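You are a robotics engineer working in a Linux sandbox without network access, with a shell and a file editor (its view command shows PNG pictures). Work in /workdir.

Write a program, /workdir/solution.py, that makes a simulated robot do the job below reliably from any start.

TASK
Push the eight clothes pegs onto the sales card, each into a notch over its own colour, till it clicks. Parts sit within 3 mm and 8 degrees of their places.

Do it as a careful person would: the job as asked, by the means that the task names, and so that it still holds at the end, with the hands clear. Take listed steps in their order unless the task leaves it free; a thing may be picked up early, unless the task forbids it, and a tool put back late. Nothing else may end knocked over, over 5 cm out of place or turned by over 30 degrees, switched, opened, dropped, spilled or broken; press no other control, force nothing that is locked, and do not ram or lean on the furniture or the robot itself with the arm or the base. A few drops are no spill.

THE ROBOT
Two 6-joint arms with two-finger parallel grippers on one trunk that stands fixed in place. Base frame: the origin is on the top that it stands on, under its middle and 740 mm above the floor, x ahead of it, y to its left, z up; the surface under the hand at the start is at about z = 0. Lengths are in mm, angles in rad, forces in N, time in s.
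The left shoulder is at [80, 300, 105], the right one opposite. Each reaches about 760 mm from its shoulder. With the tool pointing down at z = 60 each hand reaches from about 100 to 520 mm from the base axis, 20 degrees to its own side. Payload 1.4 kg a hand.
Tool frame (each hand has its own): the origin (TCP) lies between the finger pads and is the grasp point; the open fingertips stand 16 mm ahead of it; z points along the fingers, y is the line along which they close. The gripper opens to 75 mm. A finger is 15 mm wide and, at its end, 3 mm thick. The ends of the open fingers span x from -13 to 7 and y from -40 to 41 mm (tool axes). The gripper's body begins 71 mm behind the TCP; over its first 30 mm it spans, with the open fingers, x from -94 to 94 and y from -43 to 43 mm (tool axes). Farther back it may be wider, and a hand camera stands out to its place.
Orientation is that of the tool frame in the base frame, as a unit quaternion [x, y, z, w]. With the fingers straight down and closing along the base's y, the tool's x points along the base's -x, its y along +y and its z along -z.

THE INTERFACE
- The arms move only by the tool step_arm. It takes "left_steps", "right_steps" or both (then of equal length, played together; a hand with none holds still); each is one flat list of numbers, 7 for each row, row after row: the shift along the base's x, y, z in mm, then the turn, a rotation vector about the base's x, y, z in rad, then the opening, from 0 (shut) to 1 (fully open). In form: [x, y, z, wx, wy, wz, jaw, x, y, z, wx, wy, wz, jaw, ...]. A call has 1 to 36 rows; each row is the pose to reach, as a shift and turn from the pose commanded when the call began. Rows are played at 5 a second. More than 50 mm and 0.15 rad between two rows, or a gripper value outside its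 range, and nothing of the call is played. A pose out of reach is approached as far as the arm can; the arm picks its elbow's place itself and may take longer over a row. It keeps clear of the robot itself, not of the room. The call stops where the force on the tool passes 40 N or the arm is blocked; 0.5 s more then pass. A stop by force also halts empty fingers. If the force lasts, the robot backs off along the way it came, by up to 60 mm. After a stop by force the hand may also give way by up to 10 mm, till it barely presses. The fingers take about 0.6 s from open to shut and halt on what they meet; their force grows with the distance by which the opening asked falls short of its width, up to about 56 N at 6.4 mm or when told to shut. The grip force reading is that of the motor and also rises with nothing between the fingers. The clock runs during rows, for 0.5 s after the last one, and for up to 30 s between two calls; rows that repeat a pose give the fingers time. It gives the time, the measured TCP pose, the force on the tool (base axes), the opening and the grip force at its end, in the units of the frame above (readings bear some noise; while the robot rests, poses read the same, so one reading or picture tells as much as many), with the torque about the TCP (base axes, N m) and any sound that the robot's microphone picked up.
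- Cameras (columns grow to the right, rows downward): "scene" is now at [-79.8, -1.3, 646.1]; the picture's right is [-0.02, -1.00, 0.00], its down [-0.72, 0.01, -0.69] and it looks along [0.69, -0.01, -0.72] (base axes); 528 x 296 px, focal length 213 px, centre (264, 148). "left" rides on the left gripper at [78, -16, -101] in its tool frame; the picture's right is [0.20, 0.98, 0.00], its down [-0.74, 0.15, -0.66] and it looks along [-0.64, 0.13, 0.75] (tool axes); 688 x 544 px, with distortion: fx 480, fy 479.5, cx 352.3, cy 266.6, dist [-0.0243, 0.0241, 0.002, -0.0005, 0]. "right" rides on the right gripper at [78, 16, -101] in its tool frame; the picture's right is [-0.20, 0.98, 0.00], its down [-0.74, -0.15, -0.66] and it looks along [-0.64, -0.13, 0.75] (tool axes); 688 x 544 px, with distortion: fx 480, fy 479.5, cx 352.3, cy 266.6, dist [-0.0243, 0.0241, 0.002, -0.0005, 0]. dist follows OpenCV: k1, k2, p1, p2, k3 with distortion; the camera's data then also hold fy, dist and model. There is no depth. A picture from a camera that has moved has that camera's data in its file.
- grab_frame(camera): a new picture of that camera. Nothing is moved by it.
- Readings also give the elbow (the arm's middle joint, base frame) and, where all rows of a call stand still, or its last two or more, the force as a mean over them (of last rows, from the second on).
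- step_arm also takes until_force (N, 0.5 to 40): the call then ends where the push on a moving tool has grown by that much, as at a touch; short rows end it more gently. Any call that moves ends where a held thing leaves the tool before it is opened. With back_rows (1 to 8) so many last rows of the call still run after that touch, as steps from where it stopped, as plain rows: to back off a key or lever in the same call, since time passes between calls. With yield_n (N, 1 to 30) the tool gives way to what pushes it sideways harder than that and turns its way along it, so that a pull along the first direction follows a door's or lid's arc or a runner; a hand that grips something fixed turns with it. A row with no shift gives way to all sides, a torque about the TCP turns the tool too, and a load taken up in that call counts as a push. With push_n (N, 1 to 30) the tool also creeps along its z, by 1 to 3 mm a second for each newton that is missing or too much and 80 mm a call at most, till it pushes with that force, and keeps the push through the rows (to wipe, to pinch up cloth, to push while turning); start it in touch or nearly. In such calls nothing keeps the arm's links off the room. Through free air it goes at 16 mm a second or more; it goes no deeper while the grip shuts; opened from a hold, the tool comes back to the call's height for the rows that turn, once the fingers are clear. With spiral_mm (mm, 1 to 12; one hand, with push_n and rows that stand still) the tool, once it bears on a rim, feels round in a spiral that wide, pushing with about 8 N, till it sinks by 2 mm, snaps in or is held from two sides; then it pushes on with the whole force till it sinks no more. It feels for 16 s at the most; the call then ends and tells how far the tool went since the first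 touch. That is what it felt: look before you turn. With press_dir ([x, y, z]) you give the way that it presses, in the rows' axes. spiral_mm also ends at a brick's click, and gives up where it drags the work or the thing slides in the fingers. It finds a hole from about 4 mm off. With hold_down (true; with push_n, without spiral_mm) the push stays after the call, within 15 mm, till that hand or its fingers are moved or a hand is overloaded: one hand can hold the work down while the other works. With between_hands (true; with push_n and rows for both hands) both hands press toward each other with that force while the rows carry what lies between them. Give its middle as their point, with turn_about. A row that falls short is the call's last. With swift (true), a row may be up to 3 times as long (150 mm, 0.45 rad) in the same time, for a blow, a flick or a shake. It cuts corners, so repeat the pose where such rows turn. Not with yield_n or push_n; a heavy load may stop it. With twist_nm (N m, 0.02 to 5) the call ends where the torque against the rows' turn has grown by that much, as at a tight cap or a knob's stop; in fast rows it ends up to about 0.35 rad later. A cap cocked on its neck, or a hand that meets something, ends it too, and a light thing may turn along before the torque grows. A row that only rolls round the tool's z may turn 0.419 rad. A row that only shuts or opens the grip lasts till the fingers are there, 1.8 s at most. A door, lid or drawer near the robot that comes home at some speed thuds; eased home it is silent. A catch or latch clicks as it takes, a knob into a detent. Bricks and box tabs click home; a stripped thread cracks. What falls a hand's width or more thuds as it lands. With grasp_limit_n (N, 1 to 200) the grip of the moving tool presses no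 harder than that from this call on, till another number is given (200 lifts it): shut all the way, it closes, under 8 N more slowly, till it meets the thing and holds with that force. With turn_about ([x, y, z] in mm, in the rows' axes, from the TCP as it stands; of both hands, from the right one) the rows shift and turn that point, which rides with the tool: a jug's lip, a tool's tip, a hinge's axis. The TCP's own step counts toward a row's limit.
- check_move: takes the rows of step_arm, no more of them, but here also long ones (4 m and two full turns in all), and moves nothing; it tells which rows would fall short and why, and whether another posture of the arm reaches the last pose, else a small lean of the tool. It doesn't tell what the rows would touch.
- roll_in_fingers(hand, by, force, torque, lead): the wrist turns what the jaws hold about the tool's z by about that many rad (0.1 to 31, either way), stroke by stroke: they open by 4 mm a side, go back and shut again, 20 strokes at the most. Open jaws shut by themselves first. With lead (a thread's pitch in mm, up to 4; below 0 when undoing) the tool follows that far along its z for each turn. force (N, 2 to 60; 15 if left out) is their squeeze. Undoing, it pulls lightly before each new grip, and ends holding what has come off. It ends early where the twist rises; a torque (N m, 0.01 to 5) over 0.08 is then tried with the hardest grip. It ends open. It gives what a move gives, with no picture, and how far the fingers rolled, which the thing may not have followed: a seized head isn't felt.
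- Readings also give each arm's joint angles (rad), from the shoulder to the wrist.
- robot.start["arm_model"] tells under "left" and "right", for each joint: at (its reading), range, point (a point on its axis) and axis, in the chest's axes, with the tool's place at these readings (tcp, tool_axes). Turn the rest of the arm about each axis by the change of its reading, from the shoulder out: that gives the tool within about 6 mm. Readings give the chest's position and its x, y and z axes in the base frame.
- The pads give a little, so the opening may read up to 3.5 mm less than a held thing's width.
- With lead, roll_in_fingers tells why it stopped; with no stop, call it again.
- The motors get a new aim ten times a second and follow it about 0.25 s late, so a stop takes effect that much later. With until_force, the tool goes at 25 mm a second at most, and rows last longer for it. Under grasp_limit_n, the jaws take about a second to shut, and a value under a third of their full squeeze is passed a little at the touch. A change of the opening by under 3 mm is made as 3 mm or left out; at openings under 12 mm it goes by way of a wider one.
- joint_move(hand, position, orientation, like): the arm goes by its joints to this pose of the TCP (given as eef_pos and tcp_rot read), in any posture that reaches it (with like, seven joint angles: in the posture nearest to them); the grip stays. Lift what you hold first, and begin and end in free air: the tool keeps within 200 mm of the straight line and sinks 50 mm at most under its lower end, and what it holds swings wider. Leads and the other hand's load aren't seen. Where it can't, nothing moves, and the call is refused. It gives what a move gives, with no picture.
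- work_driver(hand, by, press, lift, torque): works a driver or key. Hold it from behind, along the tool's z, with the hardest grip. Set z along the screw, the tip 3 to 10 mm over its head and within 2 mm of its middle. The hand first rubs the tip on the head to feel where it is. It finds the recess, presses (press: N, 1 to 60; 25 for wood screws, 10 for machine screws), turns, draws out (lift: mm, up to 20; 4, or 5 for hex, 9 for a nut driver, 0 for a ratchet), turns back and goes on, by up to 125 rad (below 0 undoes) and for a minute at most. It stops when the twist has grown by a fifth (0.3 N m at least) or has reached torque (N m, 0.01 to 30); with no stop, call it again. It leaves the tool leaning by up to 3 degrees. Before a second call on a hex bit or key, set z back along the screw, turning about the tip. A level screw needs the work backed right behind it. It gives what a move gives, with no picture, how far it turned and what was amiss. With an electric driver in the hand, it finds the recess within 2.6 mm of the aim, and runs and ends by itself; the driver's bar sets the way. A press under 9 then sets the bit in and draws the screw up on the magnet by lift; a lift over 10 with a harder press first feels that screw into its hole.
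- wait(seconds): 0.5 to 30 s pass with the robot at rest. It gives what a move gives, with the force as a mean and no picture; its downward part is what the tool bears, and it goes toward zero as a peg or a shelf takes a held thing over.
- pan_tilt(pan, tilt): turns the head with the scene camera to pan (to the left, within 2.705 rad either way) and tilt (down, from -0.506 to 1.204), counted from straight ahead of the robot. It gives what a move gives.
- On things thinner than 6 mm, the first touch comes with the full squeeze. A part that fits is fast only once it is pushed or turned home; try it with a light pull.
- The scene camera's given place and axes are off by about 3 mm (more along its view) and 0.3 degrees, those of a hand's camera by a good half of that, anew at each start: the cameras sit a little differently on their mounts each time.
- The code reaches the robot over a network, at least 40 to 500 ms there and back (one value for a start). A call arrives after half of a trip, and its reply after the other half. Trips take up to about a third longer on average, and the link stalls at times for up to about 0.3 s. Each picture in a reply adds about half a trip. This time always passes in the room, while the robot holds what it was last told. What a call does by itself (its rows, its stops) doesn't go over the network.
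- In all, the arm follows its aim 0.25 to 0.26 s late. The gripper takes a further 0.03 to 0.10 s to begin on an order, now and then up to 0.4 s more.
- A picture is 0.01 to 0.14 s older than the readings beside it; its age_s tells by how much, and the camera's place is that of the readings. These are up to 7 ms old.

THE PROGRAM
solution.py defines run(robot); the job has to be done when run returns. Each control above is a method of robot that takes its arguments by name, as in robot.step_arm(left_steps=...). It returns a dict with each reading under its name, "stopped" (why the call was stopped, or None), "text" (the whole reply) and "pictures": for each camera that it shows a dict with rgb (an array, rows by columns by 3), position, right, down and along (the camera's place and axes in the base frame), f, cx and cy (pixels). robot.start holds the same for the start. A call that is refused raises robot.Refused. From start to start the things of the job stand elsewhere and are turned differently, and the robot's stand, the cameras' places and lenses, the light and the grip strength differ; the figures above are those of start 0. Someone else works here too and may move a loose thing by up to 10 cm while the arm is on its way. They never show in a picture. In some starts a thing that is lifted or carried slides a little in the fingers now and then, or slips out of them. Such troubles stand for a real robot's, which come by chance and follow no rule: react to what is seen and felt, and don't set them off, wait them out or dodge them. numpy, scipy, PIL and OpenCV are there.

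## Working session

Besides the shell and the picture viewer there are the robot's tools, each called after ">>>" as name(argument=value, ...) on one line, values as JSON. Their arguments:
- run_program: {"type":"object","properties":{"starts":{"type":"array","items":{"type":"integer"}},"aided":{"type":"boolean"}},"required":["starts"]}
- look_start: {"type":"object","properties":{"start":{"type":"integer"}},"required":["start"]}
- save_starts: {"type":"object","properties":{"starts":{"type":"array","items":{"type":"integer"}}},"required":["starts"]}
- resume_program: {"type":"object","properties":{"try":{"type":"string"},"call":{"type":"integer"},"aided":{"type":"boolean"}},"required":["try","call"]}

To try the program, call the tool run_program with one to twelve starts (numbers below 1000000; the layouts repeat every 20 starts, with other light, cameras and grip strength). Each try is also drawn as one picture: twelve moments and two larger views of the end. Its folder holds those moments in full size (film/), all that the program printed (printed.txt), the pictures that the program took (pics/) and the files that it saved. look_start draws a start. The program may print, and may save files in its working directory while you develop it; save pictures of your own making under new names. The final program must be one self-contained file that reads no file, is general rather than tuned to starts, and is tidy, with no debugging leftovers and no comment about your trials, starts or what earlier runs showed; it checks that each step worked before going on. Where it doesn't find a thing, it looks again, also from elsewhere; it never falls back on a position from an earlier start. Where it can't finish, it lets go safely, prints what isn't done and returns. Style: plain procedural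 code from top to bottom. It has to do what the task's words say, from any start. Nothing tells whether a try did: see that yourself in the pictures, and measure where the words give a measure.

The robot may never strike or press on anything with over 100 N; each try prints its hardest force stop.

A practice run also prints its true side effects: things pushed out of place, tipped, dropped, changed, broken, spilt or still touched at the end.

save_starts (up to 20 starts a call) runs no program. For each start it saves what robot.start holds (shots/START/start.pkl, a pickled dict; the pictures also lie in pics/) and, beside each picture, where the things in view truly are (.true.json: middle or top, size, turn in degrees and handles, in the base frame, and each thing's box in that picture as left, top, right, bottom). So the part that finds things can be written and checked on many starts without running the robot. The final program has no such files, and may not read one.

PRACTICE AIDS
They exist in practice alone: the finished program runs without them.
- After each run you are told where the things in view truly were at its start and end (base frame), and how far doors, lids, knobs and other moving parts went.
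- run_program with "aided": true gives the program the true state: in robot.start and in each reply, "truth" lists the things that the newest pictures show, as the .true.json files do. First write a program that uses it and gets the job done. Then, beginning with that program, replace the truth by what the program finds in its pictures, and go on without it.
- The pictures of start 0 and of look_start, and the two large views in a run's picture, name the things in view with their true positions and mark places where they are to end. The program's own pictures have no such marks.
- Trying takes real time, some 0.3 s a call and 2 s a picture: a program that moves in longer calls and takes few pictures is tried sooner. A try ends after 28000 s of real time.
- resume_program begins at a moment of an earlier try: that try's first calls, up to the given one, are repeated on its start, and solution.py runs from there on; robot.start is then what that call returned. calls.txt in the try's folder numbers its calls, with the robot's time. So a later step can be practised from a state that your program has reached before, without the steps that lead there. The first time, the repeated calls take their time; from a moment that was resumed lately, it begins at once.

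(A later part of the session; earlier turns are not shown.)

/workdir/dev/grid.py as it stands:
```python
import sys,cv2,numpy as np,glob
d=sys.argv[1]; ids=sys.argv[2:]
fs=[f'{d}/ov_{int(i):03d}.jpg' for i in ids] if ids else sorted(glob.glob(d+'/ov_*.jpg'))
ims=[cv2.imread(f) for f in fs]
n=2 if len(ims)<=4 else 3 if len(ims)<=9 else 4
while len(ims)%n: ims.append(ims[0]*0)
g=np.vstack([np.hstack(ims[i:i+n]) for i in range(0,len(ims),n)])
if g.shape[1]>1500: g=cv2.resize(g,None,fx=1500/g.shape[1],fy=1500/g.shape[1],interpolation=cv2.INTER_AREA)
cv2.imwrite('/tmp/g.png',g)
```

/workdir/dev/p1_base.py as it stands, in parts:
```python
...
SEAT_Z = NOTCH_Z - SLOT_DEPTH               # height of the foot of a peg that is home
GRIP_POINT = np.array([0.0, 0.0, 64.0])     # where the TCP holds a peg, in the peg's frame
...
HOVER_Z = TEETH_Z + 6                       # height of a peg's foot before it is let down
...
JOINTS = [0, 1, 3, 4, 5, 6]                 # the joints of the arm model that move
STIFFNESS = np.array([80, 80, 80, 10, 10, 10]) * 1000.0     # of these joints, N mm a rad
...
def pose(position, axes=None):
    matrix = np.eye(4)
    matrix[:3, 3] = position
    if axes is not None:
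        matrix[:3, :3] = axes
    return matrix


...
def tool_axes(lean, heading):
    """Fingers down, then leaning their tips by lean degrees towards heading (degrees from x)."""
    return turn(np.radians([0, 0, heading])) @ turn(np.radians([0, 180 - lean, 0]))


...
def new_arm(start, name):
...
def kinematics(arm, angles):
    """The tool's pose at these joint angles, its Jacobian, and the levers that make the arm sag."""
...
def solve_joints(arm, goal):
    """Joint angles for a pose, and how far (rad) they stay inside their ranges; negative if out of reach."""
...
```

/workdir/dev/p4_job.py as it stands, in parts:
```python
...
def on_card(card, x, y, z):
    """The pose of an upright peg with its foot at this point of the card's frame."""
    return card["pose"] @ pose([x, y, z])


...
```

```bash
cd /workdir; cut -c1-260 runs/015_start0/notes.txt | head -70; python3 - <<'E'
import json,glob
f=sorted(glob.glob('shots/0/**/*.true.json',recursive=True))
print(f)
print(open(f[-1]).read()[:2500])
E
```

```text
[6] [260.4   4.4   0. ] [0, 1, 2, 3, 3, 2, 1, 0] [(0, array([ 240.5, -230.8])), (0, array([240.4, 239.7])), (1, array([ 235.7, -270.4])), (1, array([ 234.5, -185.3])), (2, array([239.8, 197.1])), (2, array([241.2, 325.4])), (3, array([ 242.8, -318.5])), (3, ar
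[6] ===== 0 left [240.4 239.7   6. ] A 18.0 64.0
[8] look left True [(199, 200)] [2.6 1.4 1.9] [ 5.3 13.5 -6.6] 
[11] look left True [(67, 67), (47, 66), (68, 68), (62, 67)] [-1.  -0.4 -0.2] [ 1.9 -1.8  1.9] 
[13] look left True [(64, 67), (48, 59), (67, 68), (47, 47)] [-0.  -0.1 -0. ] [0.6 0.2 0.1] 
[16] gripped 11.2 [ 0.  -0.  -0.   0.1  0.1 -1.1]
[18] held True (67, 72) [0.4 1.  0.1] [ 1.1 -1.  -0.9]
[20] look left True [(204, 205)] [ 0.1  0.1 -0. ] [ 0.1  0.4 -0.8] held centre [-44.9  94.3 146.4] true [-46.  95. 147.] tilt 1 yaw -90.0
[23] held True (61, 66) [-0.2  0.1 -0.1] [0.4 0.2 0.6]
[23] look left True [(70, 72)] [-0.1  0.2 -0.1] [-0.6 -0.8  1.3] held centre [  0.6  93.3 147.6] true [ -1.  93. 149.] tilt 2 yaw -90.0
[23] hover miss [-0.5 -1.1  1.6]
[26] held True (57, 61) [ 0.  -0.  -0.1] [-0.3  0.1 -0.5]
[26] look left True [(73, 75)] [-0.1  0.1 -0.2] [-0.6 -0.6  0.1] held centre [  1.1  93.6 146. ] true [  0.  93. 147.] tilt 2 yaw -90.0
[26] hover miss [ 0.  -0.8  0. ]
[27] entered 1 [ 1.  94.3 85.2] [0.9, -1.0, 0.3]
[28] push [-0.1 94.4 84.3] [-0.3 -0.1 -0.1] [-0.03, -0.7, 1.58] [0.0, 0.06, 0.07]
[29] push [-1.1 94.6 82.7] [-0.6  0.1  0. ] [-1.2, 0.33, 2.52] [0.01, 0.06, 0.04]
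[30] push [-1.3 94.4 82.1] [-0.7  0.1 -0. ] [-0.27, -0.28, 4.06] [0.03, 0.1, -0.03]
[31] push [-1.5 94.4 81. ] [-0.8  0.1 -0. ] [-0.24, -0.41, 5.85] [0.01, 0.07, 0.02]
[32] push [-2.2 94.7 75.5] [-0.2  0.7 -0.1] [-0.9, 0.26, 4.13] [-0.04, 0.03, 0.02]
[33] push [-1.8 94.5 75.3] [-0.4  0.5 -0.1] [0.03, -1.14, 8.21] [0.04, 0.09, 0.04]
[34] push [-2.5 94.7 74. ] [-0.7  0.4 -0.1] [-0.28, -0.35, 10.04] [0.05, 0.04, 0.04]
[35] push [-2.7 94.8 73.2] [-0.7  0.5 -0. ] [-0.08, -0.52, 12.36] [0.06, 0.08, 0.02]
[36] push [-3.  94.9 72.5] [-0.7  0.6 -0. ] [-0.41, -0.33, 14.64] [0.04, 0.05, 0.03]
[37] push [-4.3 95.  68. ] [-0.2  1.1 -0.1] [-0.26, 0.21, 13.08] [-0.08, -0.02, -0.02]
[38] push [-3.1 95.  65. ] [-0.3  0.8  0. ] [-0.32, 0.06, 13.97] [0.0, 0.05, 0.0]
[39] push [-3.3 95.4 63.2] [-0.5  0.7  0. ] [-0.09, -2.16, 16.88] [0.22, 0.06, 0.0]
[40] push [-4.  95.7 62.7] [-0.6  0.6 -0.1] [-0.26, -1.58, 20.12] [0.23, 0.13, 0.05]
[41] push [-5.5 96.7 59.8] [-0.2  1.1 -0.3] [-0.94, -1.1, 21.09] [0.3, 0.04, 0.01]
[42] push [-6.3 97.2 57.9] [-0.2  1.1 -0.3] [-1.44, -2.27, 23.86] [0.32, 0.08, 0.03]
[43] step_arm STOPPED: None ['heard: snap']
[43] push [-7.4 97.4 53.4] [ 0.1  1.4 -0.4] [-0.64, -1.39, 25.53] [0.19, 0.03, 0.01]
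[44] unload [-1.5 95.  61.7] [-0.8  0.1 -0. ] [-1.3, 1.6, -1.1] [-0.04, 0.01, -0.01]
[48] look left True [(213, 215)] [ 0.2 -0.1  0.4] [ 1.3  1.  -1. ] 
[48] seated (34, 41) [-0.3  0.1  0.2] [0.  0.6 0.5]
[48] ===== 7 right [ 240.5 -230.8    6. ] A 18.0 64.0
[51] look right True [(215, 216)] [-0.1  2.9 -1.5] [ 2.2 -0.  -4.5] 
[54] look right True [(60, 67), (60, 68), (68, 68), (67, 67)] [ 1.2 -0.2  0.2] [-1.2  3.   1.3] 
[56] look right True [(56, 67), (45, 48), (56, 59), (67, 67)] [ 0.  -0.1  0. ] [0.4 0.2 0.3] 
[58] gripped 11.2 [ 0.   0.  -0.  -0.2  0.4 -1.4]
[60] held True (59, 59) [-0.5  1.3  0.4] [ 0.7  0.7 -2.1]
[62] look right True [(199, 202)] [-0.1  0.1 -0.1] [ 0.2 -0.3 -1.3] held centre [-44.  -95.4 144.6] true [-48. -96. 144.] tilt 3 yaw -90.0
[66] held True (54, 59) [0.2 0.1 0.1] [ 0.1 -0.1  0. ]
[66] look right True [(82, 84)] [0.1 0.  0.3] [-0.5  0.2  0.9] held centre [  0.8 -94.9 147.2] true [ -4. -95. 148.] tilt 3 yaw -89.0
[66] hover miss [-0.3 -0.6  1.2]
[67] entered 1 [  2.2 -92.4  86.3] [0.2, 1.4, 0.0]
[68] push [  2.4 -92.5  84.1] [ 0.3 -0.2 -0.2] [0.28, 1.72, 2.08] [-0.06, 0.03, -0.04]
[69] push [  0.1 -92.5  80.1] [ 0.1  0.2 -0.1] [-0.15, 0.12, 3.38] [-0.02, 0.06, -0.02]
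[70] push [ -0.4 -92.9  76. ] [ 0.3  0.2 -0.2] [0.18, 1.54, 3.88] [-0.02, 0.01, 0.0]
[71] push [ -0.7 -92.5  71.3] [ 0.4  0.3 -0.2] [-0.48, -0.13, 2.57] [-0.03, 0.02, 0.01]
[72] push [ -0.5 -92.4  66.2] [ 0.1  0.2 -0.1] [0.87, 1.28, 3.55] [-0.04, 0.06, -0.02]
[73] push [ -0.7 -92.6  64.9] [ 0.4  0.3 -0.2] [0.02, 0.89, 7.4] [-0.01, 0.11, 0.02]
[74] push [ -1.4 -92.6  64.2] [0.6 0.3 0. ] [-0.52, 0.23, 10.23] [0.03, 0.08, 0.0]
[75] push [ -2.  -92.   63.6] [ 0.9  0.3 -0. ] [0.12, -1.15, 13.32] [0.21, 0.19, 0.0]
[76] push [ -2.6 -91.8  63.3] [ 1.1  0.3 -0. ] [0.68, -0.71, 16.28] [0.1, 0.18, 0.02]
[77] push [ -2.7 -92.3  62.5] [ 0.8  0.6 -0.2] [-0.86, -1.76, 17.81] [0.19, 0.02, 0.01]
[78] push [ -3.2 -92.8  61.2] [ 0.8  0.6 -0.2] [-0.61, -1.17, 19.58] [0.27, 0.08, 0.01]
[79] step_arm STOPPED: None ['heard: snap']
[79] push [ -4.1 -92.7  56.4] [ 0.7  1.  -0.2] [-0.91, -0.76, 19.9] [-0.1, -0.01, -0.02]
[80] unload [ -0.6 -92.3  61.5] [ 0.6  0.3 -0.2] [1.2, 1.3, 1.3] [0.09, 0.08, -0.01]
[84] look right True [(207, 209)] [-0.  -0.2 -0.3] [ 0.3 -0.5 -0.7] 
[84] seated (33, 39) [-0.2  0.4 -0.9] [ 0.1  0.2 -0.1]
[84] ===== 1 right [ 239.7 -273.8    6. ] B 22.0 64.0
[87] look right True [(65, 75), (68, 84), (28, 28)] [ 0.3 -1.4 -0.1] [ 1.2 -1.9 -0.3] 
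[89] look right True [(43, 67), (53, 73), (66, 79)] [ 0.4 -0.1 -0.1] [-0.2 -1.1  1.6] 
[91] gripped 15.0 [ 0.   0.  -0.   0.2 -0.4  0.3]
[93] held True (51, 77) [-0.5 -1.2  0. ] [-1.3 -0.1  0. ]
[95] look right True [(53, 62)] [-0.3 -0.1  0.2] [ 0.7 -0.4  0.5] held centre [-43.9  66.1 148.4] true [-45.  66. 148.] tilt 1 yaw -90.0
[98] held True (60, 78) [ 0.1  0.7 -0.3] [ 1.1  0.1 -0.3]
[98] look right False [(16, 32)] [0. 0. 0.] [0. 0. 0.] held centre [  1.5  67.4 146.5] true [ -1.  69. 148.] tilt 1 yaw -91.0
['shots/0/pics/000_left.true.json', 'shots/0/pics/000_right.true.json', 'shots/0/pics/000_scene.true.json']
{"time_s": 0.0, "things": [{"name": "clothes peg", "centre": [240.0, 234.0, 42.0], "size": [12.0, 16.0, 72.0], "yaw": -90.0, "tilt": 0, "foot_top_z": [6.0, 78.0], "box": [179, 202, 189, 215]}, {"name": "clothes peg", "centre": [240.0, -192.0, 42.0], "size": [12.0, 16.0, 72.0], "yaw": -90.0, "tilt": 0, "foot_top_z": [6.0, 78.0], "box": [320, 200, 328, 213]}, {"name": "clothes peg", "centre": [240.0, 318.0, 42.0], "size": [12.0, 16.0, 72.0], "yaw": -90.0, "tilt": 0, "foot_top_z": [6.0, 78.0], "box": [150, 203, 162, 216]}, {"name": "clothes peg", "centre": [240.0, -318.0, 42.0], "size": [12.0, 16.0, 72.0], "yaw": -90.0, "tilt": 0, "foot_top_z": [6.0, 78.0], "box": [359, 200, 371, 213]}, {"name": "clothes peg", "centre": [240.0, 276.0, 42.0], "size": [12.0, 16.0, 72.0], "yaw": -90.0, "tilt": 0, "foot_top_z": [6.0, 78.0], "box": [164, 202, 175, 216]}, {"name": "clothes peg", "centre": [240.0, 192.0, 42.0], "size": [12.0, 16.0, 72.0], "yaw": -90.0, "tilt": 0, "foot_top_z": [6.0, 78.0], "box": [193, 202, 202, 215]}, {"name": "clothes peg", "centre": [240.0, -276.0, 42.0], "size": [12.0, 16.0, 72.0], "yaw": -90.0, "tilt": 0, "foot_top_z": [6.0, 78.0], "box": [346, 200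, 356, 213]}, {"name": "clothes peg", "centre": [240.0, -234.0, 42.0], "size": [12.0, 16.0, 72.0], "yaw": -90.0, "tilt": 0, "foot_top_z": [6.0, 78.0], "box": [333, 200, 342, 213]}, {"name": "leaflet", "centre": [538.0, -126.0, 133.0], "size": [420.0, 193.0, 265.0], "yaw": -82.0, "tilt": 0, "foot_top_z": [0.0, 265.0], "box": [233, 79, 350, 172]}, {"name": "sales card carton", "centre": [630.0, -520.0, 70.0], "size": [220.0, 150.0, 140.0], "yaw": -93.0, "tilt": 0, "foot_top_z": [0.0, 140.0], "box": [354, 101, 392, 144]}, {"name": "sales card", "centre": [260.0, 0.0, 55.0], "size": [224.0, 2.0, 98.0], "yaw": -90.0, "tilt": 0, "foot_top_z": [6.0, 104.0], "box": [223, 191, 299, 206]}]}
```

View /workdir/runs/015_start0/film.png

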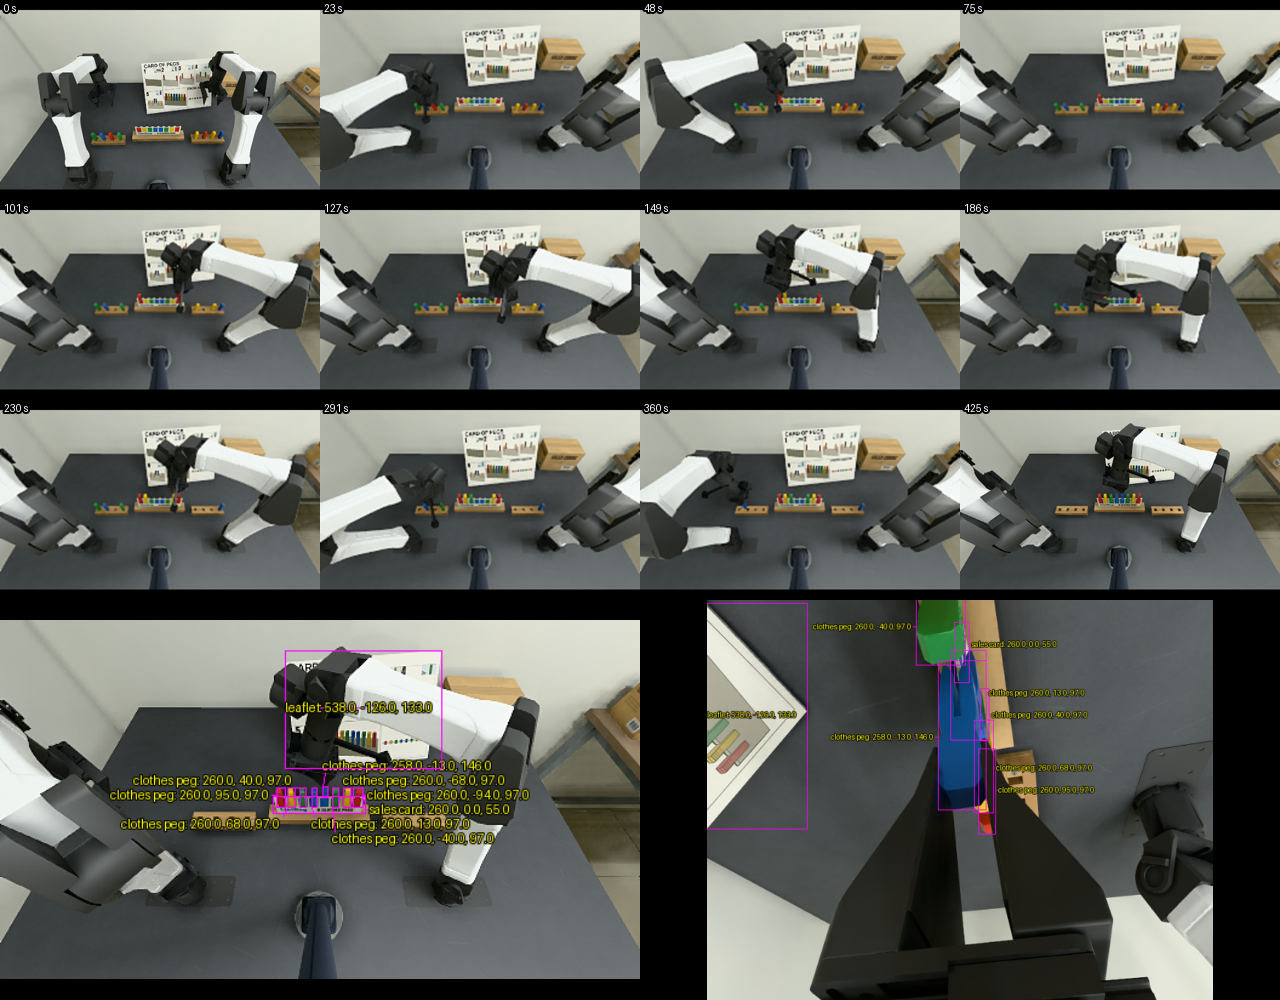

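```bash
cd /workdir; python3 dev/grid.py runs/015_start0 20 23 95 98 264 270; tail -22 runs/015_start0/notes.txt | cut -c1-220
```

```text
[243] push [ 1.9 11.8 80.5] [-0.5 -0.1  0.2] [0.72, -0.94, 4.74] [0.07, 0.03, 0.04]
[244] push [ 1.  11.7 77.1] [-0.5  0.   0.1] [0.93, -1.42, 6.1] [0.03, 0.04, 0.05]
[245] push [ 0.5 12.3 73.5] [-0.4  0.1  0.1] [0.49, -1.6, 8.57] [0.05, 0.1, 0.0]
[246] push [ 0.3 12.2 72.5] [-0.7  0.   0.1] [0.56, -1.03, 11.74] [0.04, 0.02, 0.01]
[247] push [-0.3 12.2 71.4] [-0.7  0.   0.1] [0.11, -0.55, 14.09] [-0.01, 0.04, 0.0]
[248] push [-0.7 12.8 70.7] [-0.8  0.   0.1] [-0.13, -0.78, 16.33] [0.03, 0.03, 0.02]
[249] push [-0.9 13.1 69.8] [-0.7  0.2  0.2] [-0.6, -0.01, 18.3] [0.05, 0.0, 0.01]
[250] push [-1.3 13.4 68.9] [-0.6  0.3  0.3] [-0.45, -0.19, 20.42] [0.01, 0.02, 0.0]
[251] push [-2.3 14.8 60.4] [0.2 0.9 0.2] [-0.33, 0.14, 20.02] [-0.18, -0.04, -0.02]
[252] push [-2.8 15.3 58.6] [-0.1  0.7  0. ] [0.05, -0.31, 21.94] [-0.1, 0.05, -0.04]
[253] step_arm STOPPED: None ['heard: snap']
[253] push [-3.6 16.4 54. ] [0.3 0.9 0.1] [-0.5, -0.27, 22.55] [-0.01, 0.01, 0.0]
[254] unload [ 0.3 12.6 59.9] [-0.6  0.1  0.2] [-1.8, 1.0, -1.8] [-0.09, -0.01, 0.0]
[258] look left True [(36, 42)] [ 0.1 -0.2  0. ] [-0.3 -0.   0.2] 
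[258] seated (29, 34) [0.3 0.3 0.1] [ 0.1 -0.3 -0.6]
[258] ===== 4 right [ 240.2 -316.5    5.9] B 14.0 64.0
[262] look right True [(69, 83)] [-0.1 -0.  -0. ] [ 0.2 -0.5  0.3] 
[264] look right True [(68, 83)] [-0.  0.  0.] [-0.  -0.3  0.5] 
[266] gripped 15.0 [ 0.  -0.   0.  -0.1  0.2  0.3]
[268] held True (63, 77) [ 0.  -0.7 -0.4] [-0.3 -0.3 -0.5]
[270] look right True [(34, 42)] [-0.1 -0.  -0. ] [-0.1  0.7  0.2] held centre [-44.9 -14.  148.3] true [-46. -14. 148.] tilt 0 yaw -90.0
[272] held False (33, 76) [0. 0. 0.] [0. 0. 0.]
```

View /tmp/g.png

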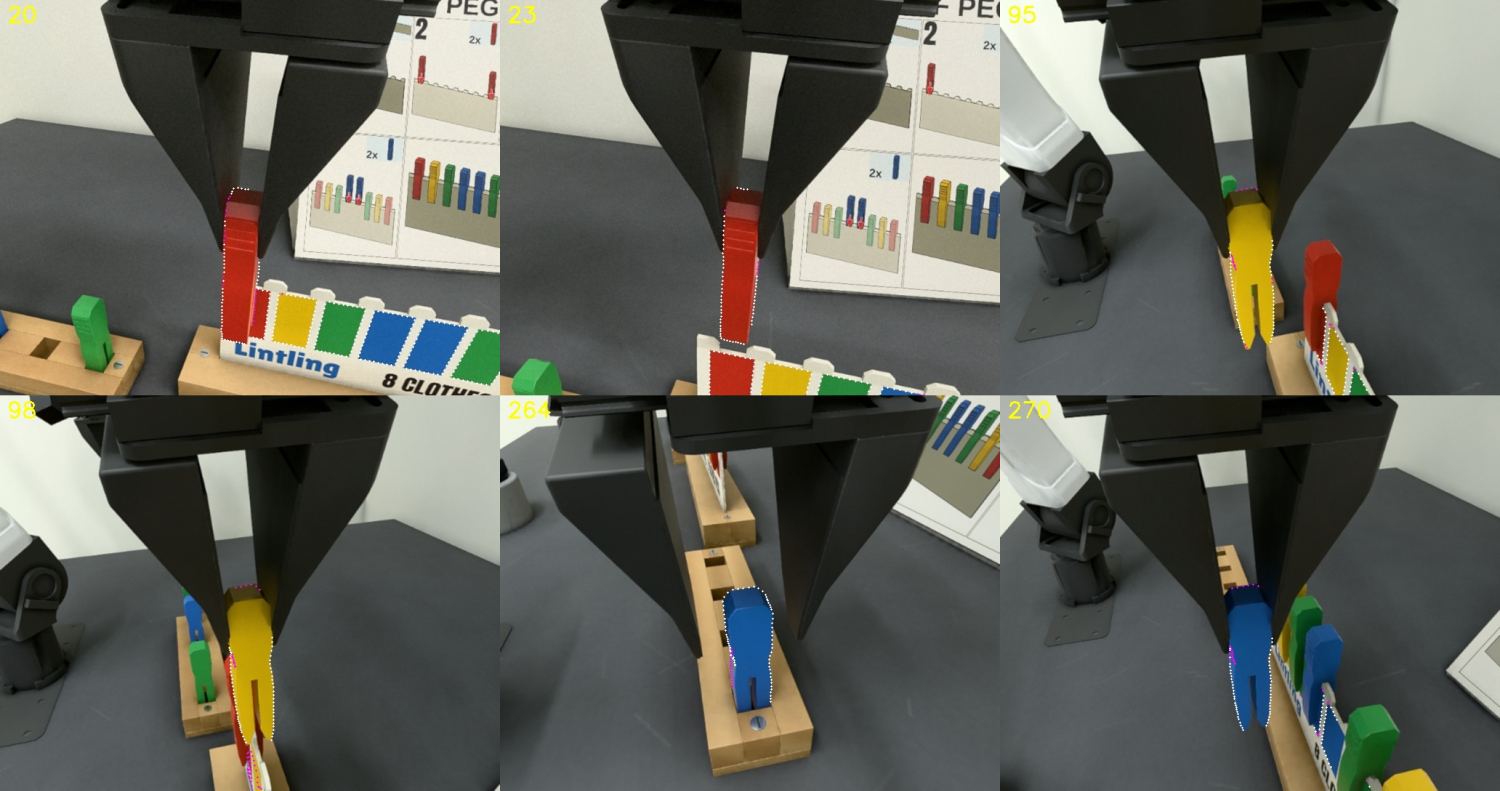

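```bash
cd /workdir; cat > dev/t_load.py <<'E'
import pickle,json,time,sys
def note(*a):pass
exec(''.join(open(f'/workdir/dev/{n}.py').read() for n in ('p1_base','p2_vision','p3_look','p4_job')))
np.set_printoptions(precision=2,suppress=True,linewidth=200)
d=pickle.load(open(f'/workdir/shots/0/start.pkl','rb'))
arms=[new_arm(d,h) for h in ('left','right')]
print(np.array(arms[1]['model']['range']))
arm=arms[1]
low,high=np.array(arm["model"]["range"])[JOINTS].T
for cx,y in ((210,-195),(210,-5),(260,-95),(260,40),(310,-245),(310,-55),(310,40),(310,95)):
    card={'pose':pose([cx,y,0])}
    for heading in (0,90):
      o=[]
      for lean in (6,14,22,30):
        grip=pose(GRIP_POINT,tool_axes(lean,heading))
        a,r=solve_joints(arm,on_card(card,0,0,SEAT_Z)@grip)
        rh=solve_joints(arm,on_card(card,0,0,HOVER_Z)@grip)[1]
        J=kinematics(arm,a)[1][5]
        b=a-30*J/STIFFNESS
        o.append(f"{lean}: h{rh:.2f} s{r:.2f} L{min((b-low).min(),(high-b).min()):.2f} g{(J*J/STIFFNESS).sum():.1f}")
      print(cx,y,heading,' | '.join(o))
E
python3 dev/t_load.py; python3 dev/t_plan.py; grep -n "look" runs/015_start16/notes.txt | cut -c1-220 | head -12
```

```text
[[-2.58  3.02]
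 [-1.54  2.06]
 [ 0.    0.  ]
 [ 0.03  3.05]
 [-1.54  1.54]
 [ 0.03  3.11]
 [-2.06  2.06]]
210 -195 0 6: h0.07 s0.26 L0.30 g1.1 | 14: h0.14 s0.33 L0.29 g1.2 | 22: h0.21 s0.39 L0.28 g1.5 | 30: h0.27 s0.45 L0.27 g2.0
210 -195 90 6: h0.04 s0.23 L0.27 g1.1 | 14: h0.09 s0.27 L0.24 g1.2 | 22: h0.12 s0.30 L0.23 g1.4 | 30: h0.14 s0.31 L0.22 g1.6
210 -5 0 6: h0.02 s0.23 L0.25 g2.0 | 14: h0.09 s0.29 L0.27 g2.1 | 22: h0.16 s0.36 L0.30 g2.2 | 30: h0.22 s0.41 L0.33 g2.4
210 -5 90 6: h0.05 s0.26 L0.31 g1.9 | 14: h0.21 s0.41 L0.37 g2.1 | 22: h0.36 s0.56 L0.43 g2.5 | 30: h0.52 s0.71 L0.50 g3.1
260 -95 0 6: h0.08 s0.28 L0.32 g1.6 | 14: h0.18 s0.38 L0.34 g1.8 | 22: h0.28 s0.47 L0.37 g2.0 | 30: h0.37 s0.56 L0.41 g2.4
260 -95 90 6: h0.08 s0.28 L0.32 g1.6 | 14: h0.18 s0.38 L0.35 g1.8 | 22: h0.28 s0.48 L0.38 g2.0 | 30: h0.38 s0.57 L0.41 g2.4
260 40 0 6: h-0.13 s0.12 L0.15 g2.5 | 14: h-0.00 s0.22 L0.20 g2.6 | 22: h0.10 s0.32 L0.25 g2.8 | 30: h0.21 s0.41 L0.30 g3.1
260 40 90 6: h-0.12 s0.14 L0.18 g2.5 | 14: h0.10 s0.32 L0.28 g2.6 | 22: h0.29 s0.50 L0.37 g3.0 | 30: h0.48 s0.68 L0.47 g3.6
310 -245 0 6: h0.11 s0.31 L0.37 g1.4 | 14: h0.25 s0.44 L0.39 g1.6 | 22: h0.38 s0.57 L0.42 g2.1 | 30: h0.51 s0.70 L0.46 g2.7
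310 -245 90 6: h0.04 s0.24 L0.26 g1.5 | 14: h0.06 s0.25 L0.24 g1.5 | 22: h0.06 s0.25 L0.23 g1.6 | 30: h0.05 s0.24 L0.23 g1.7
310 -55 0 6: h0.01 s0.22 L0.26 g2.1 | 14: h0.14 s0.35 L0.31 g2.2 | 22: h0.27 s0.47 L0.37 g2.5 | 30: h0.40 s0.59 L0.43 g2.9
310 -55 90 6: h0.01 s0.22 L0.26 g2.1 | 14: h0.14 s0.34 L0.31 g2.2 | 22: h0.26 s0.46 L0.36 g2.5 | 30: h0.39 s0.58 L0.42 g2.9
310 40 0 6: h-1.00 s0.03 L0.07 g2.8 | 14: h-0.08 s0.18 L0.15 g2.9 | 22: h0.08 s0.31 L0.23 g3.1 | 30: h0.23 s0.44 L0.31 g3.4
310 40 90 6: h-1.00 s0.03 L0.08 g2.7 | 14: h-0.01 s0.24 L0.20 g2.9 | 22: h0.21 s0.43 L0.31 g3.2 | 30: h0.40 s0.61 L0.41 g3.7
310 95 0 6: h-1.00 s-1.00 L-0.06 g3.1 | 14: h-1.00 s-0.08 L-0.10 g3.2 | 22: h-1.00 s0.13 L0.05 g3.5 | 30: h-0.00 s0.29 L0.17 g3.8
310 95 90 6: h-1.00 s-1.00 L-0.01 g3.0 | 14: h-1.00 s0.05 L0.01 g3.3 | 22: h0.03 s0.33 L0.21 g3.7 | 30: h0.33 s0.56 L0.35 g4.3
210 -100 0:r-234B10/64(0.08) 7:l234B30/64(0.18) 1:r-276B6/64(0.08) 6:r-192B14/64(0.11) 2:l318B18/64(0.23) 5:l192B26/64(0.29) 3:r-318A22/64(0.14) 4:l276B22/64(0.22) 3.4
260 50 0:l234B18/64(0.19) 7:r-234A22/64(0.20) 1:r-192B26/64(0.27) 6:r-276A26/64(0.21) 2:l318A14/64(0.14) 5:l192A22/64(0.17) 3:l276B14/64(0.16) 4:r-318B18/64(0.20) 2.8
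260 0 0:l234A18/64(0.19) 7:r-234A18/64(0.19) 1:r-276B22/64(0.20) 6:r-192A18/64(0.18) 2:l318B14/64(0.17) 5:l192A34/64(0.19) 3:l276B18/64(0.22) 4:r-318B14/64(0.17) 2.4
260 -50 0:l234A22/64(0.20) 7:r-234B18/64(0.19) 1:r-192B18/64(0.23) 6:r-276B14/64(0.16) 2:l192A26/64(0.18) 5:l318B22/64(0.21) 3:l276A34/64(0.20) 4:r-318A14/64(0.13) 2.8
260 -100 0:r-234B14/64(0.16) 7:l234B34/64(0.23) 1:r-192B18/64(0.19) 6:r-276A14/64(0.15) 2:l318B22/64(0.27) 5:r192A18/64(0.19) 3:l276B22/64(0.22) 4:r-318A18/64(0.19) 2.8
310 0 0:l234A18/64(0.23) 7:r-234A18/64(0.23) 1:r-192A34/64(0.19) 6:r-276A18/64(0.21) 2:l318A18/64(0.19) 5:l192A30/64(0.21) 3:l276A22/64(0.20) 4:r-318A22/64(0.20) 2.2
310 -50 0:l234A18/64(0.19) 7:r-234A18/64(0.25) 1:r-192A26/64(0.20) 6:r-276A18/64(0.24) 2:l318A26/64(0.22) 5:l192B26/64(0.22) 3:l276A30/64(0.22) 4:r-318A18/64(0.21) 2.4
310 -100 0:l234A26/64(0.22) 7:r-234A18/64(0.26) 1:r-192A22/64(0.23) 6:r-276A18/64(0.26) 2:l318A34/64(0.21) 5:r192A22/64(0.21) 3:l276B26/64(0.23) 4:r-318A18/64(0.24) 2.5
310 -150 0:l234A34/64(0.23) 7:r-234A18/64(0.26) 1:r-192A18/64(0.22) 6:r-276A18/64(0.26) 2:l318B30/64(0.30) 5:r192A18/64(0.26) 3:l276B30/64(0.18) 4:r-318A18/64(0.26) 2.5
3:[8] look left True [(242, 320)] [-0.1 -0.1  1.9] [6.6 1.8 1.7] 
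4:[11] look left True [(60, 76), (52, 68), (0, 0), (29, 29)] [-0.1 -0.4  0.1] [1.8 2.  0.6] 
5:[13] look left True [(50, 68), (8, 48), (0, 0), (60, 81)] [ 0.2  0.1 -0. ] [-0.1  1.3  0.7] 
8:[22] look left True [(156, 185)] [0.1 0.  0. ] [-0.  -0.6 -0.2] held centre [-48.6  95.4 145.2] true [-49.  95. 145.] tilt 0 yaw -89.0
10:[27] look left False [(17, 37)] [0. 0. 0.] [0. 0. 0.] held centre [  1.6  94.8 145.5] true [  0.  93. 146.] tilt 1 yaw -90.0
27:[45] look left True [(194, 279)] [-0.1 -0.  -0.1] [ 0.4  0.2 -0.7] 
30:[48] look right True [(244, 248)] [ 3.5 -2.2 -2.1] [ 1.4 13.6  4.6] 
31:[51] look right True [(70, 74), (52, 68), (61, 61), (61, 68)] [-0.8 -0.  -0.2] [-1.5 -5.9  1.3] 
32:[55] look right True [(53, 69), (41, 47), (58, 58), (57, 68)] [0. 0. 0.] [-0.5  0.  -0.3] 
35:[60] look right True [(195, 198)] [ 0.  -0.2 -0.1] [0.5 1.  0.2] held centre [-44.4 -96.  148.7] true [-46. -96. 150.] tilt 1 yaw -90.0
37:[66] look right True [(43, 47)] [0.  0.  0.2] [-0.7  1.8  0.1] held centre [  1.3 -92.1 146.4] true [ -1. -92. 148.] tilt 1 yaw -90.0
40:[70] look right True [(46, 46)] [-0.   0.   0.1] [-0.3  0.3 -0. ] held centre [  2.1 -94.7 142.3] true [ -2. -95. 148.] tilt 1 yaw -89.0
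```

```bash
cd /workdir; sed -n 29,44p runs/015_start16/notes.txt | cut -c1-220; grep -h "held [TF]" runs/015_*/notes.txt | cut -c1-100 | awk '{print}' | head -70
```

```text
[45] ===== 7 right [ 249.2 -190.     6. ] A 22.0 64.0
[48] look right True [(244, 248)] [ 3.5 -2.2 -2.1] [ 1.4 13.6  4.6] 
[51] look right True [(70, 74), (52, 68), (61, 61), (61, 68)] [-0.8 -0.  -0.2] [-1.5 -5.9  1.3] 
[55] look right True [(53, 69), (41, 47), (58, 58), (57, 68)] [0. 0. 0.] [-0.5  0.  -0.3] 
[56] gripped 11.1 [-0.   0.   0.   0.2  0.5 -0.6]
[58] held True (57, 64) [ 0.1  1.7 -0.3] [ 2.1  0.1 -0.4]
[60] look right True [(195, 198)] [ 0.  -0.2 -0.1] [0.5 1.  0.2] held centre [-44.4 -96.  148.7] true [-46. -96. 150.] tilt 1 yaw -90.0
[66] held True (52, 64) [ 0.1 -0.1  0.4] [-0.   0.3  0.5]
[66] look right True [(43, 47)] [0.  0.  0.2] [-0.7  1.8  0.1] held centre [  1.3 -92.1 146.4] true [ -1. -92. 148.] tilt 1 yaw -90.0
[66] hover miss [0.4 2.7 0.4]
[70] held True (60, 68) [ 0.1 -3.9 -0.8] [-1.9 -0.4  5.6]
[70] look right True [(46, 46)] [-0.   0.   0.1] [-0.3  0.3 -0. ] held centre [  2.1 -94.7 142.3] true [ -2. -95. 148.] tilt 1 yaw -89.0
[70] hover miss [ 3.6 -0.6 -3.6]
[73] held True (57, 68) [-0.  -0.2  0. ] [-0.3 -0.  -0.1]
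[73] look right True [(51, 52)] [-0.  0.  0.] [-0.1 -0.1  0. ] held centre [  1.1 -94.  146. ] true [ -2. -94. 152.] tilt 2 yaw -91.0
[73] hover miss [ 0.3  0.6 -0. ]
[18] held True (67, 72) [0.4 1.  0.1] [ 1.1 -1.  -0.9]
[23] held True (61, 66) [-0.2  0.1 -0.1] [0.4 0.2 0.6]
[26] held True (57, 61) [ 0.  -0.  -0.1] [-0.3  0.1 -0.5]
[60] held True (59, 59) [-0.5  1.3  0.4] [ 0.7  0.7 -2.1]
[66] held True (54, 59) [0.2 0.1 0.1] [ 0.1 -0.1  0. ]
[93] held True (51, 77) [-0.5 -1.2  0. ] [-1.3 -0.1  0. ]
[98] held True (60, 78) [ 0.1  0.7 -0.3] [ 1.1  0.1 -0.3]
[130] held True (63, 64) [-0.8  1.4  0.1] [ 1.3 -0.5 -1.7]
[135] held True (51, 63) [ 0.4 -0.1  0.1] [-0.2 -0.2  0.2]
[138] held True (49, 62) [0.2 0.1 0.1] [ 0.  -0.2 -0.2]
[164] held True (65, 81) [-0.4 -0.2  0.1] [-0.2 -0.6 -0.2]
[169] held True (70, 81) [-0.1  0.1 -0.5] [0.3 0.  0.7]
[195] held True (67, 75) [ 0.1 -1.4  0.8] [-1.3 -0.5  1.1]
[201] held True (56, 75) [-1.3  0.3 -1.8] [-0.1  0.3  0.2]
[235] held True (66, 86) [-0.4 -1.  -0.1] [-1.  -0.1  0.9]
[240] held True (66, 86) [ 0.2 -0.   1. ] [ 0.3  0.1 -0.4]
[268] held True (63, 77) [ 0.  -0.7 -0.4] [-0.3 -0.3 -0.5]
[272] held False (33, 76) [0. 0. 0.] [0. 0. 0.]
[18] held True (64, 66) [0.5 1.9 0.2] [ 2.6 -1.4 -0.5]
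[24] held True (61, 65) [-0.1  0.1 -0.3] [-0.2  0.5 -0.2]
[60] held False (18, 65) [0. 0. 0.] [0. 0. 0.]
[20] held True (67, 86) [-0.5 -0.2  0.9] [-0.1 -0.7 -0. ]
[27] held True (69, 87) [-0.3  0.4 -0.8] [0.5 0.1 0.1]
[58] held True (57, 64) [ 0.1  1.7 -0.3] [ 2.1  0.1 -0.4]
[66] held True (52, 64) [ 0.1 -0.1  0.4] [-0.   0.3  0.5]
[70] held True (60, 68) [ 0.1 -3.9 -0.8] [-1.9 -0.4  5.6]
[73] held True (57, 68) [-0.  -0.2  0. ] [-0.3 -0.  -0.1]
[95] held True (62, 92) [ 0.5 -1.4 -0.3] [-2.   0.   0.2]
[101] held True (71, 89) [-0.1  0.  -0. ] [0.5 0.1 0.3]
[140] held True (70, 93) [-0.2  0.6  0.2] [ 0.5  0.5 -0. ]
[143] held True (64, 88) [-0.3  0.4 -0.3] [ 0.5 -0.1  0.1]
[178] held True (68, 91) [ 0.3 -0.1  0.3] [ 0.  -0.2  0.4]
[214] held True (61, 85) [-0.  -0.1 -0. ] [-0.2 -0.  -0.3]
[19] held True (67, 82) [ 0.9 -0.7 -0.2] [-0.7 -0.5  0.3]
[23] held True (60, 81) [-0.2  0.6  0. ] [ 0.6  0.4 -0.5]
[59] held True (48, 89) [-0.2 -1.9  0.1] [-0.8 -0.   2.6]
[67] held True (63, 78) [ 0.3  1.6 -0.4] [ 0.4 -0.3 -3. ]
[72] held True (66, 89) [ 0.3 -0.1  0.6] [ 0.1 -0.3  0.1]
[105] held True (67, 81) [ 0.6 -0.4 -0.5] [-0.6 -0.4 -0.7]
[110] held True (64, 81) [-0.2  0.5  0.1] [0.7 0.4 0.1]
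[146] held True (56, 82) [ 0.7 -0.2  0. ] [-0.   0.3  0.6]
[151] held True (60, 78) [-0.1  1.  -0.1] [ 1.1 -0.1 -0.1]
[178] held True (61, 83) [-0.3 -1.2 -0.1] [-1.4 -0.7 -0.2]
[183] held True (52, 71) [-0.   0.9 -0.5] [ 1.   0.4 -0.3]
[188] held True (50, 72) [ 0.  -0.4  0.5] [-0.4 -0.   0.4]
[215] held True (52, 79) [ 0.  -1.5 -0.4] [-1.1  0.2  1.2]
[221] held True (72, 92) [0.3 0.4 0.7] [ 0.4 -0.5 -0.7]
[262] held True (59, 65) [-0.7  2.9 -0.9] [ 3.4 -0.1 -1.6]
[270] held True (48, 65) [0.3 0.1 0. ] [ 0.1 -0.1  0.3]
[275] held True (48, 65) [ 0.1 -0.   0.2] [-0.1  0.2  0.1]
[280] held True (49, 65) [-0. -0. -0.] [-0.  0. -0.]
[285] held True (49, 65) [-0. -0. -0.] [-0.  0. -0.]
[294] held False (6, 61) [0. 0. 0.] [0. 0. 0.]
```

```bash
cd /workdir; python3 - <<'E'
import cv2,numpy as np
ims=[]
for d,i in (('16',66),('16',70),('0',23),('0',135),('0',169),('10',24)):
    a=cv2.imread(f'runs/015_start{d}/ov_{i:03d}.jpg')
    ims.append(cv2.resize(a[230:544,270:400],None,fx=2,fy=2,interpolation=cv2.INTER_CUBIC))
cv2.imwrite('/tmp/g.png',np.hstack(ims))
E
ls runs/015_start16/pics | head -20
```

```text
000_left.json
000_left.png
000_right.json
000_right.png
000_scene.json
000_scene.png
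007_scene.json
007_scene.png
010_left.json
010_left.png
013_left.json
013_left.png
016_left.json
016_left.png
024_left.json
024_left.png
027_left.json
027_left.png
032_left.json
032_left.png
```

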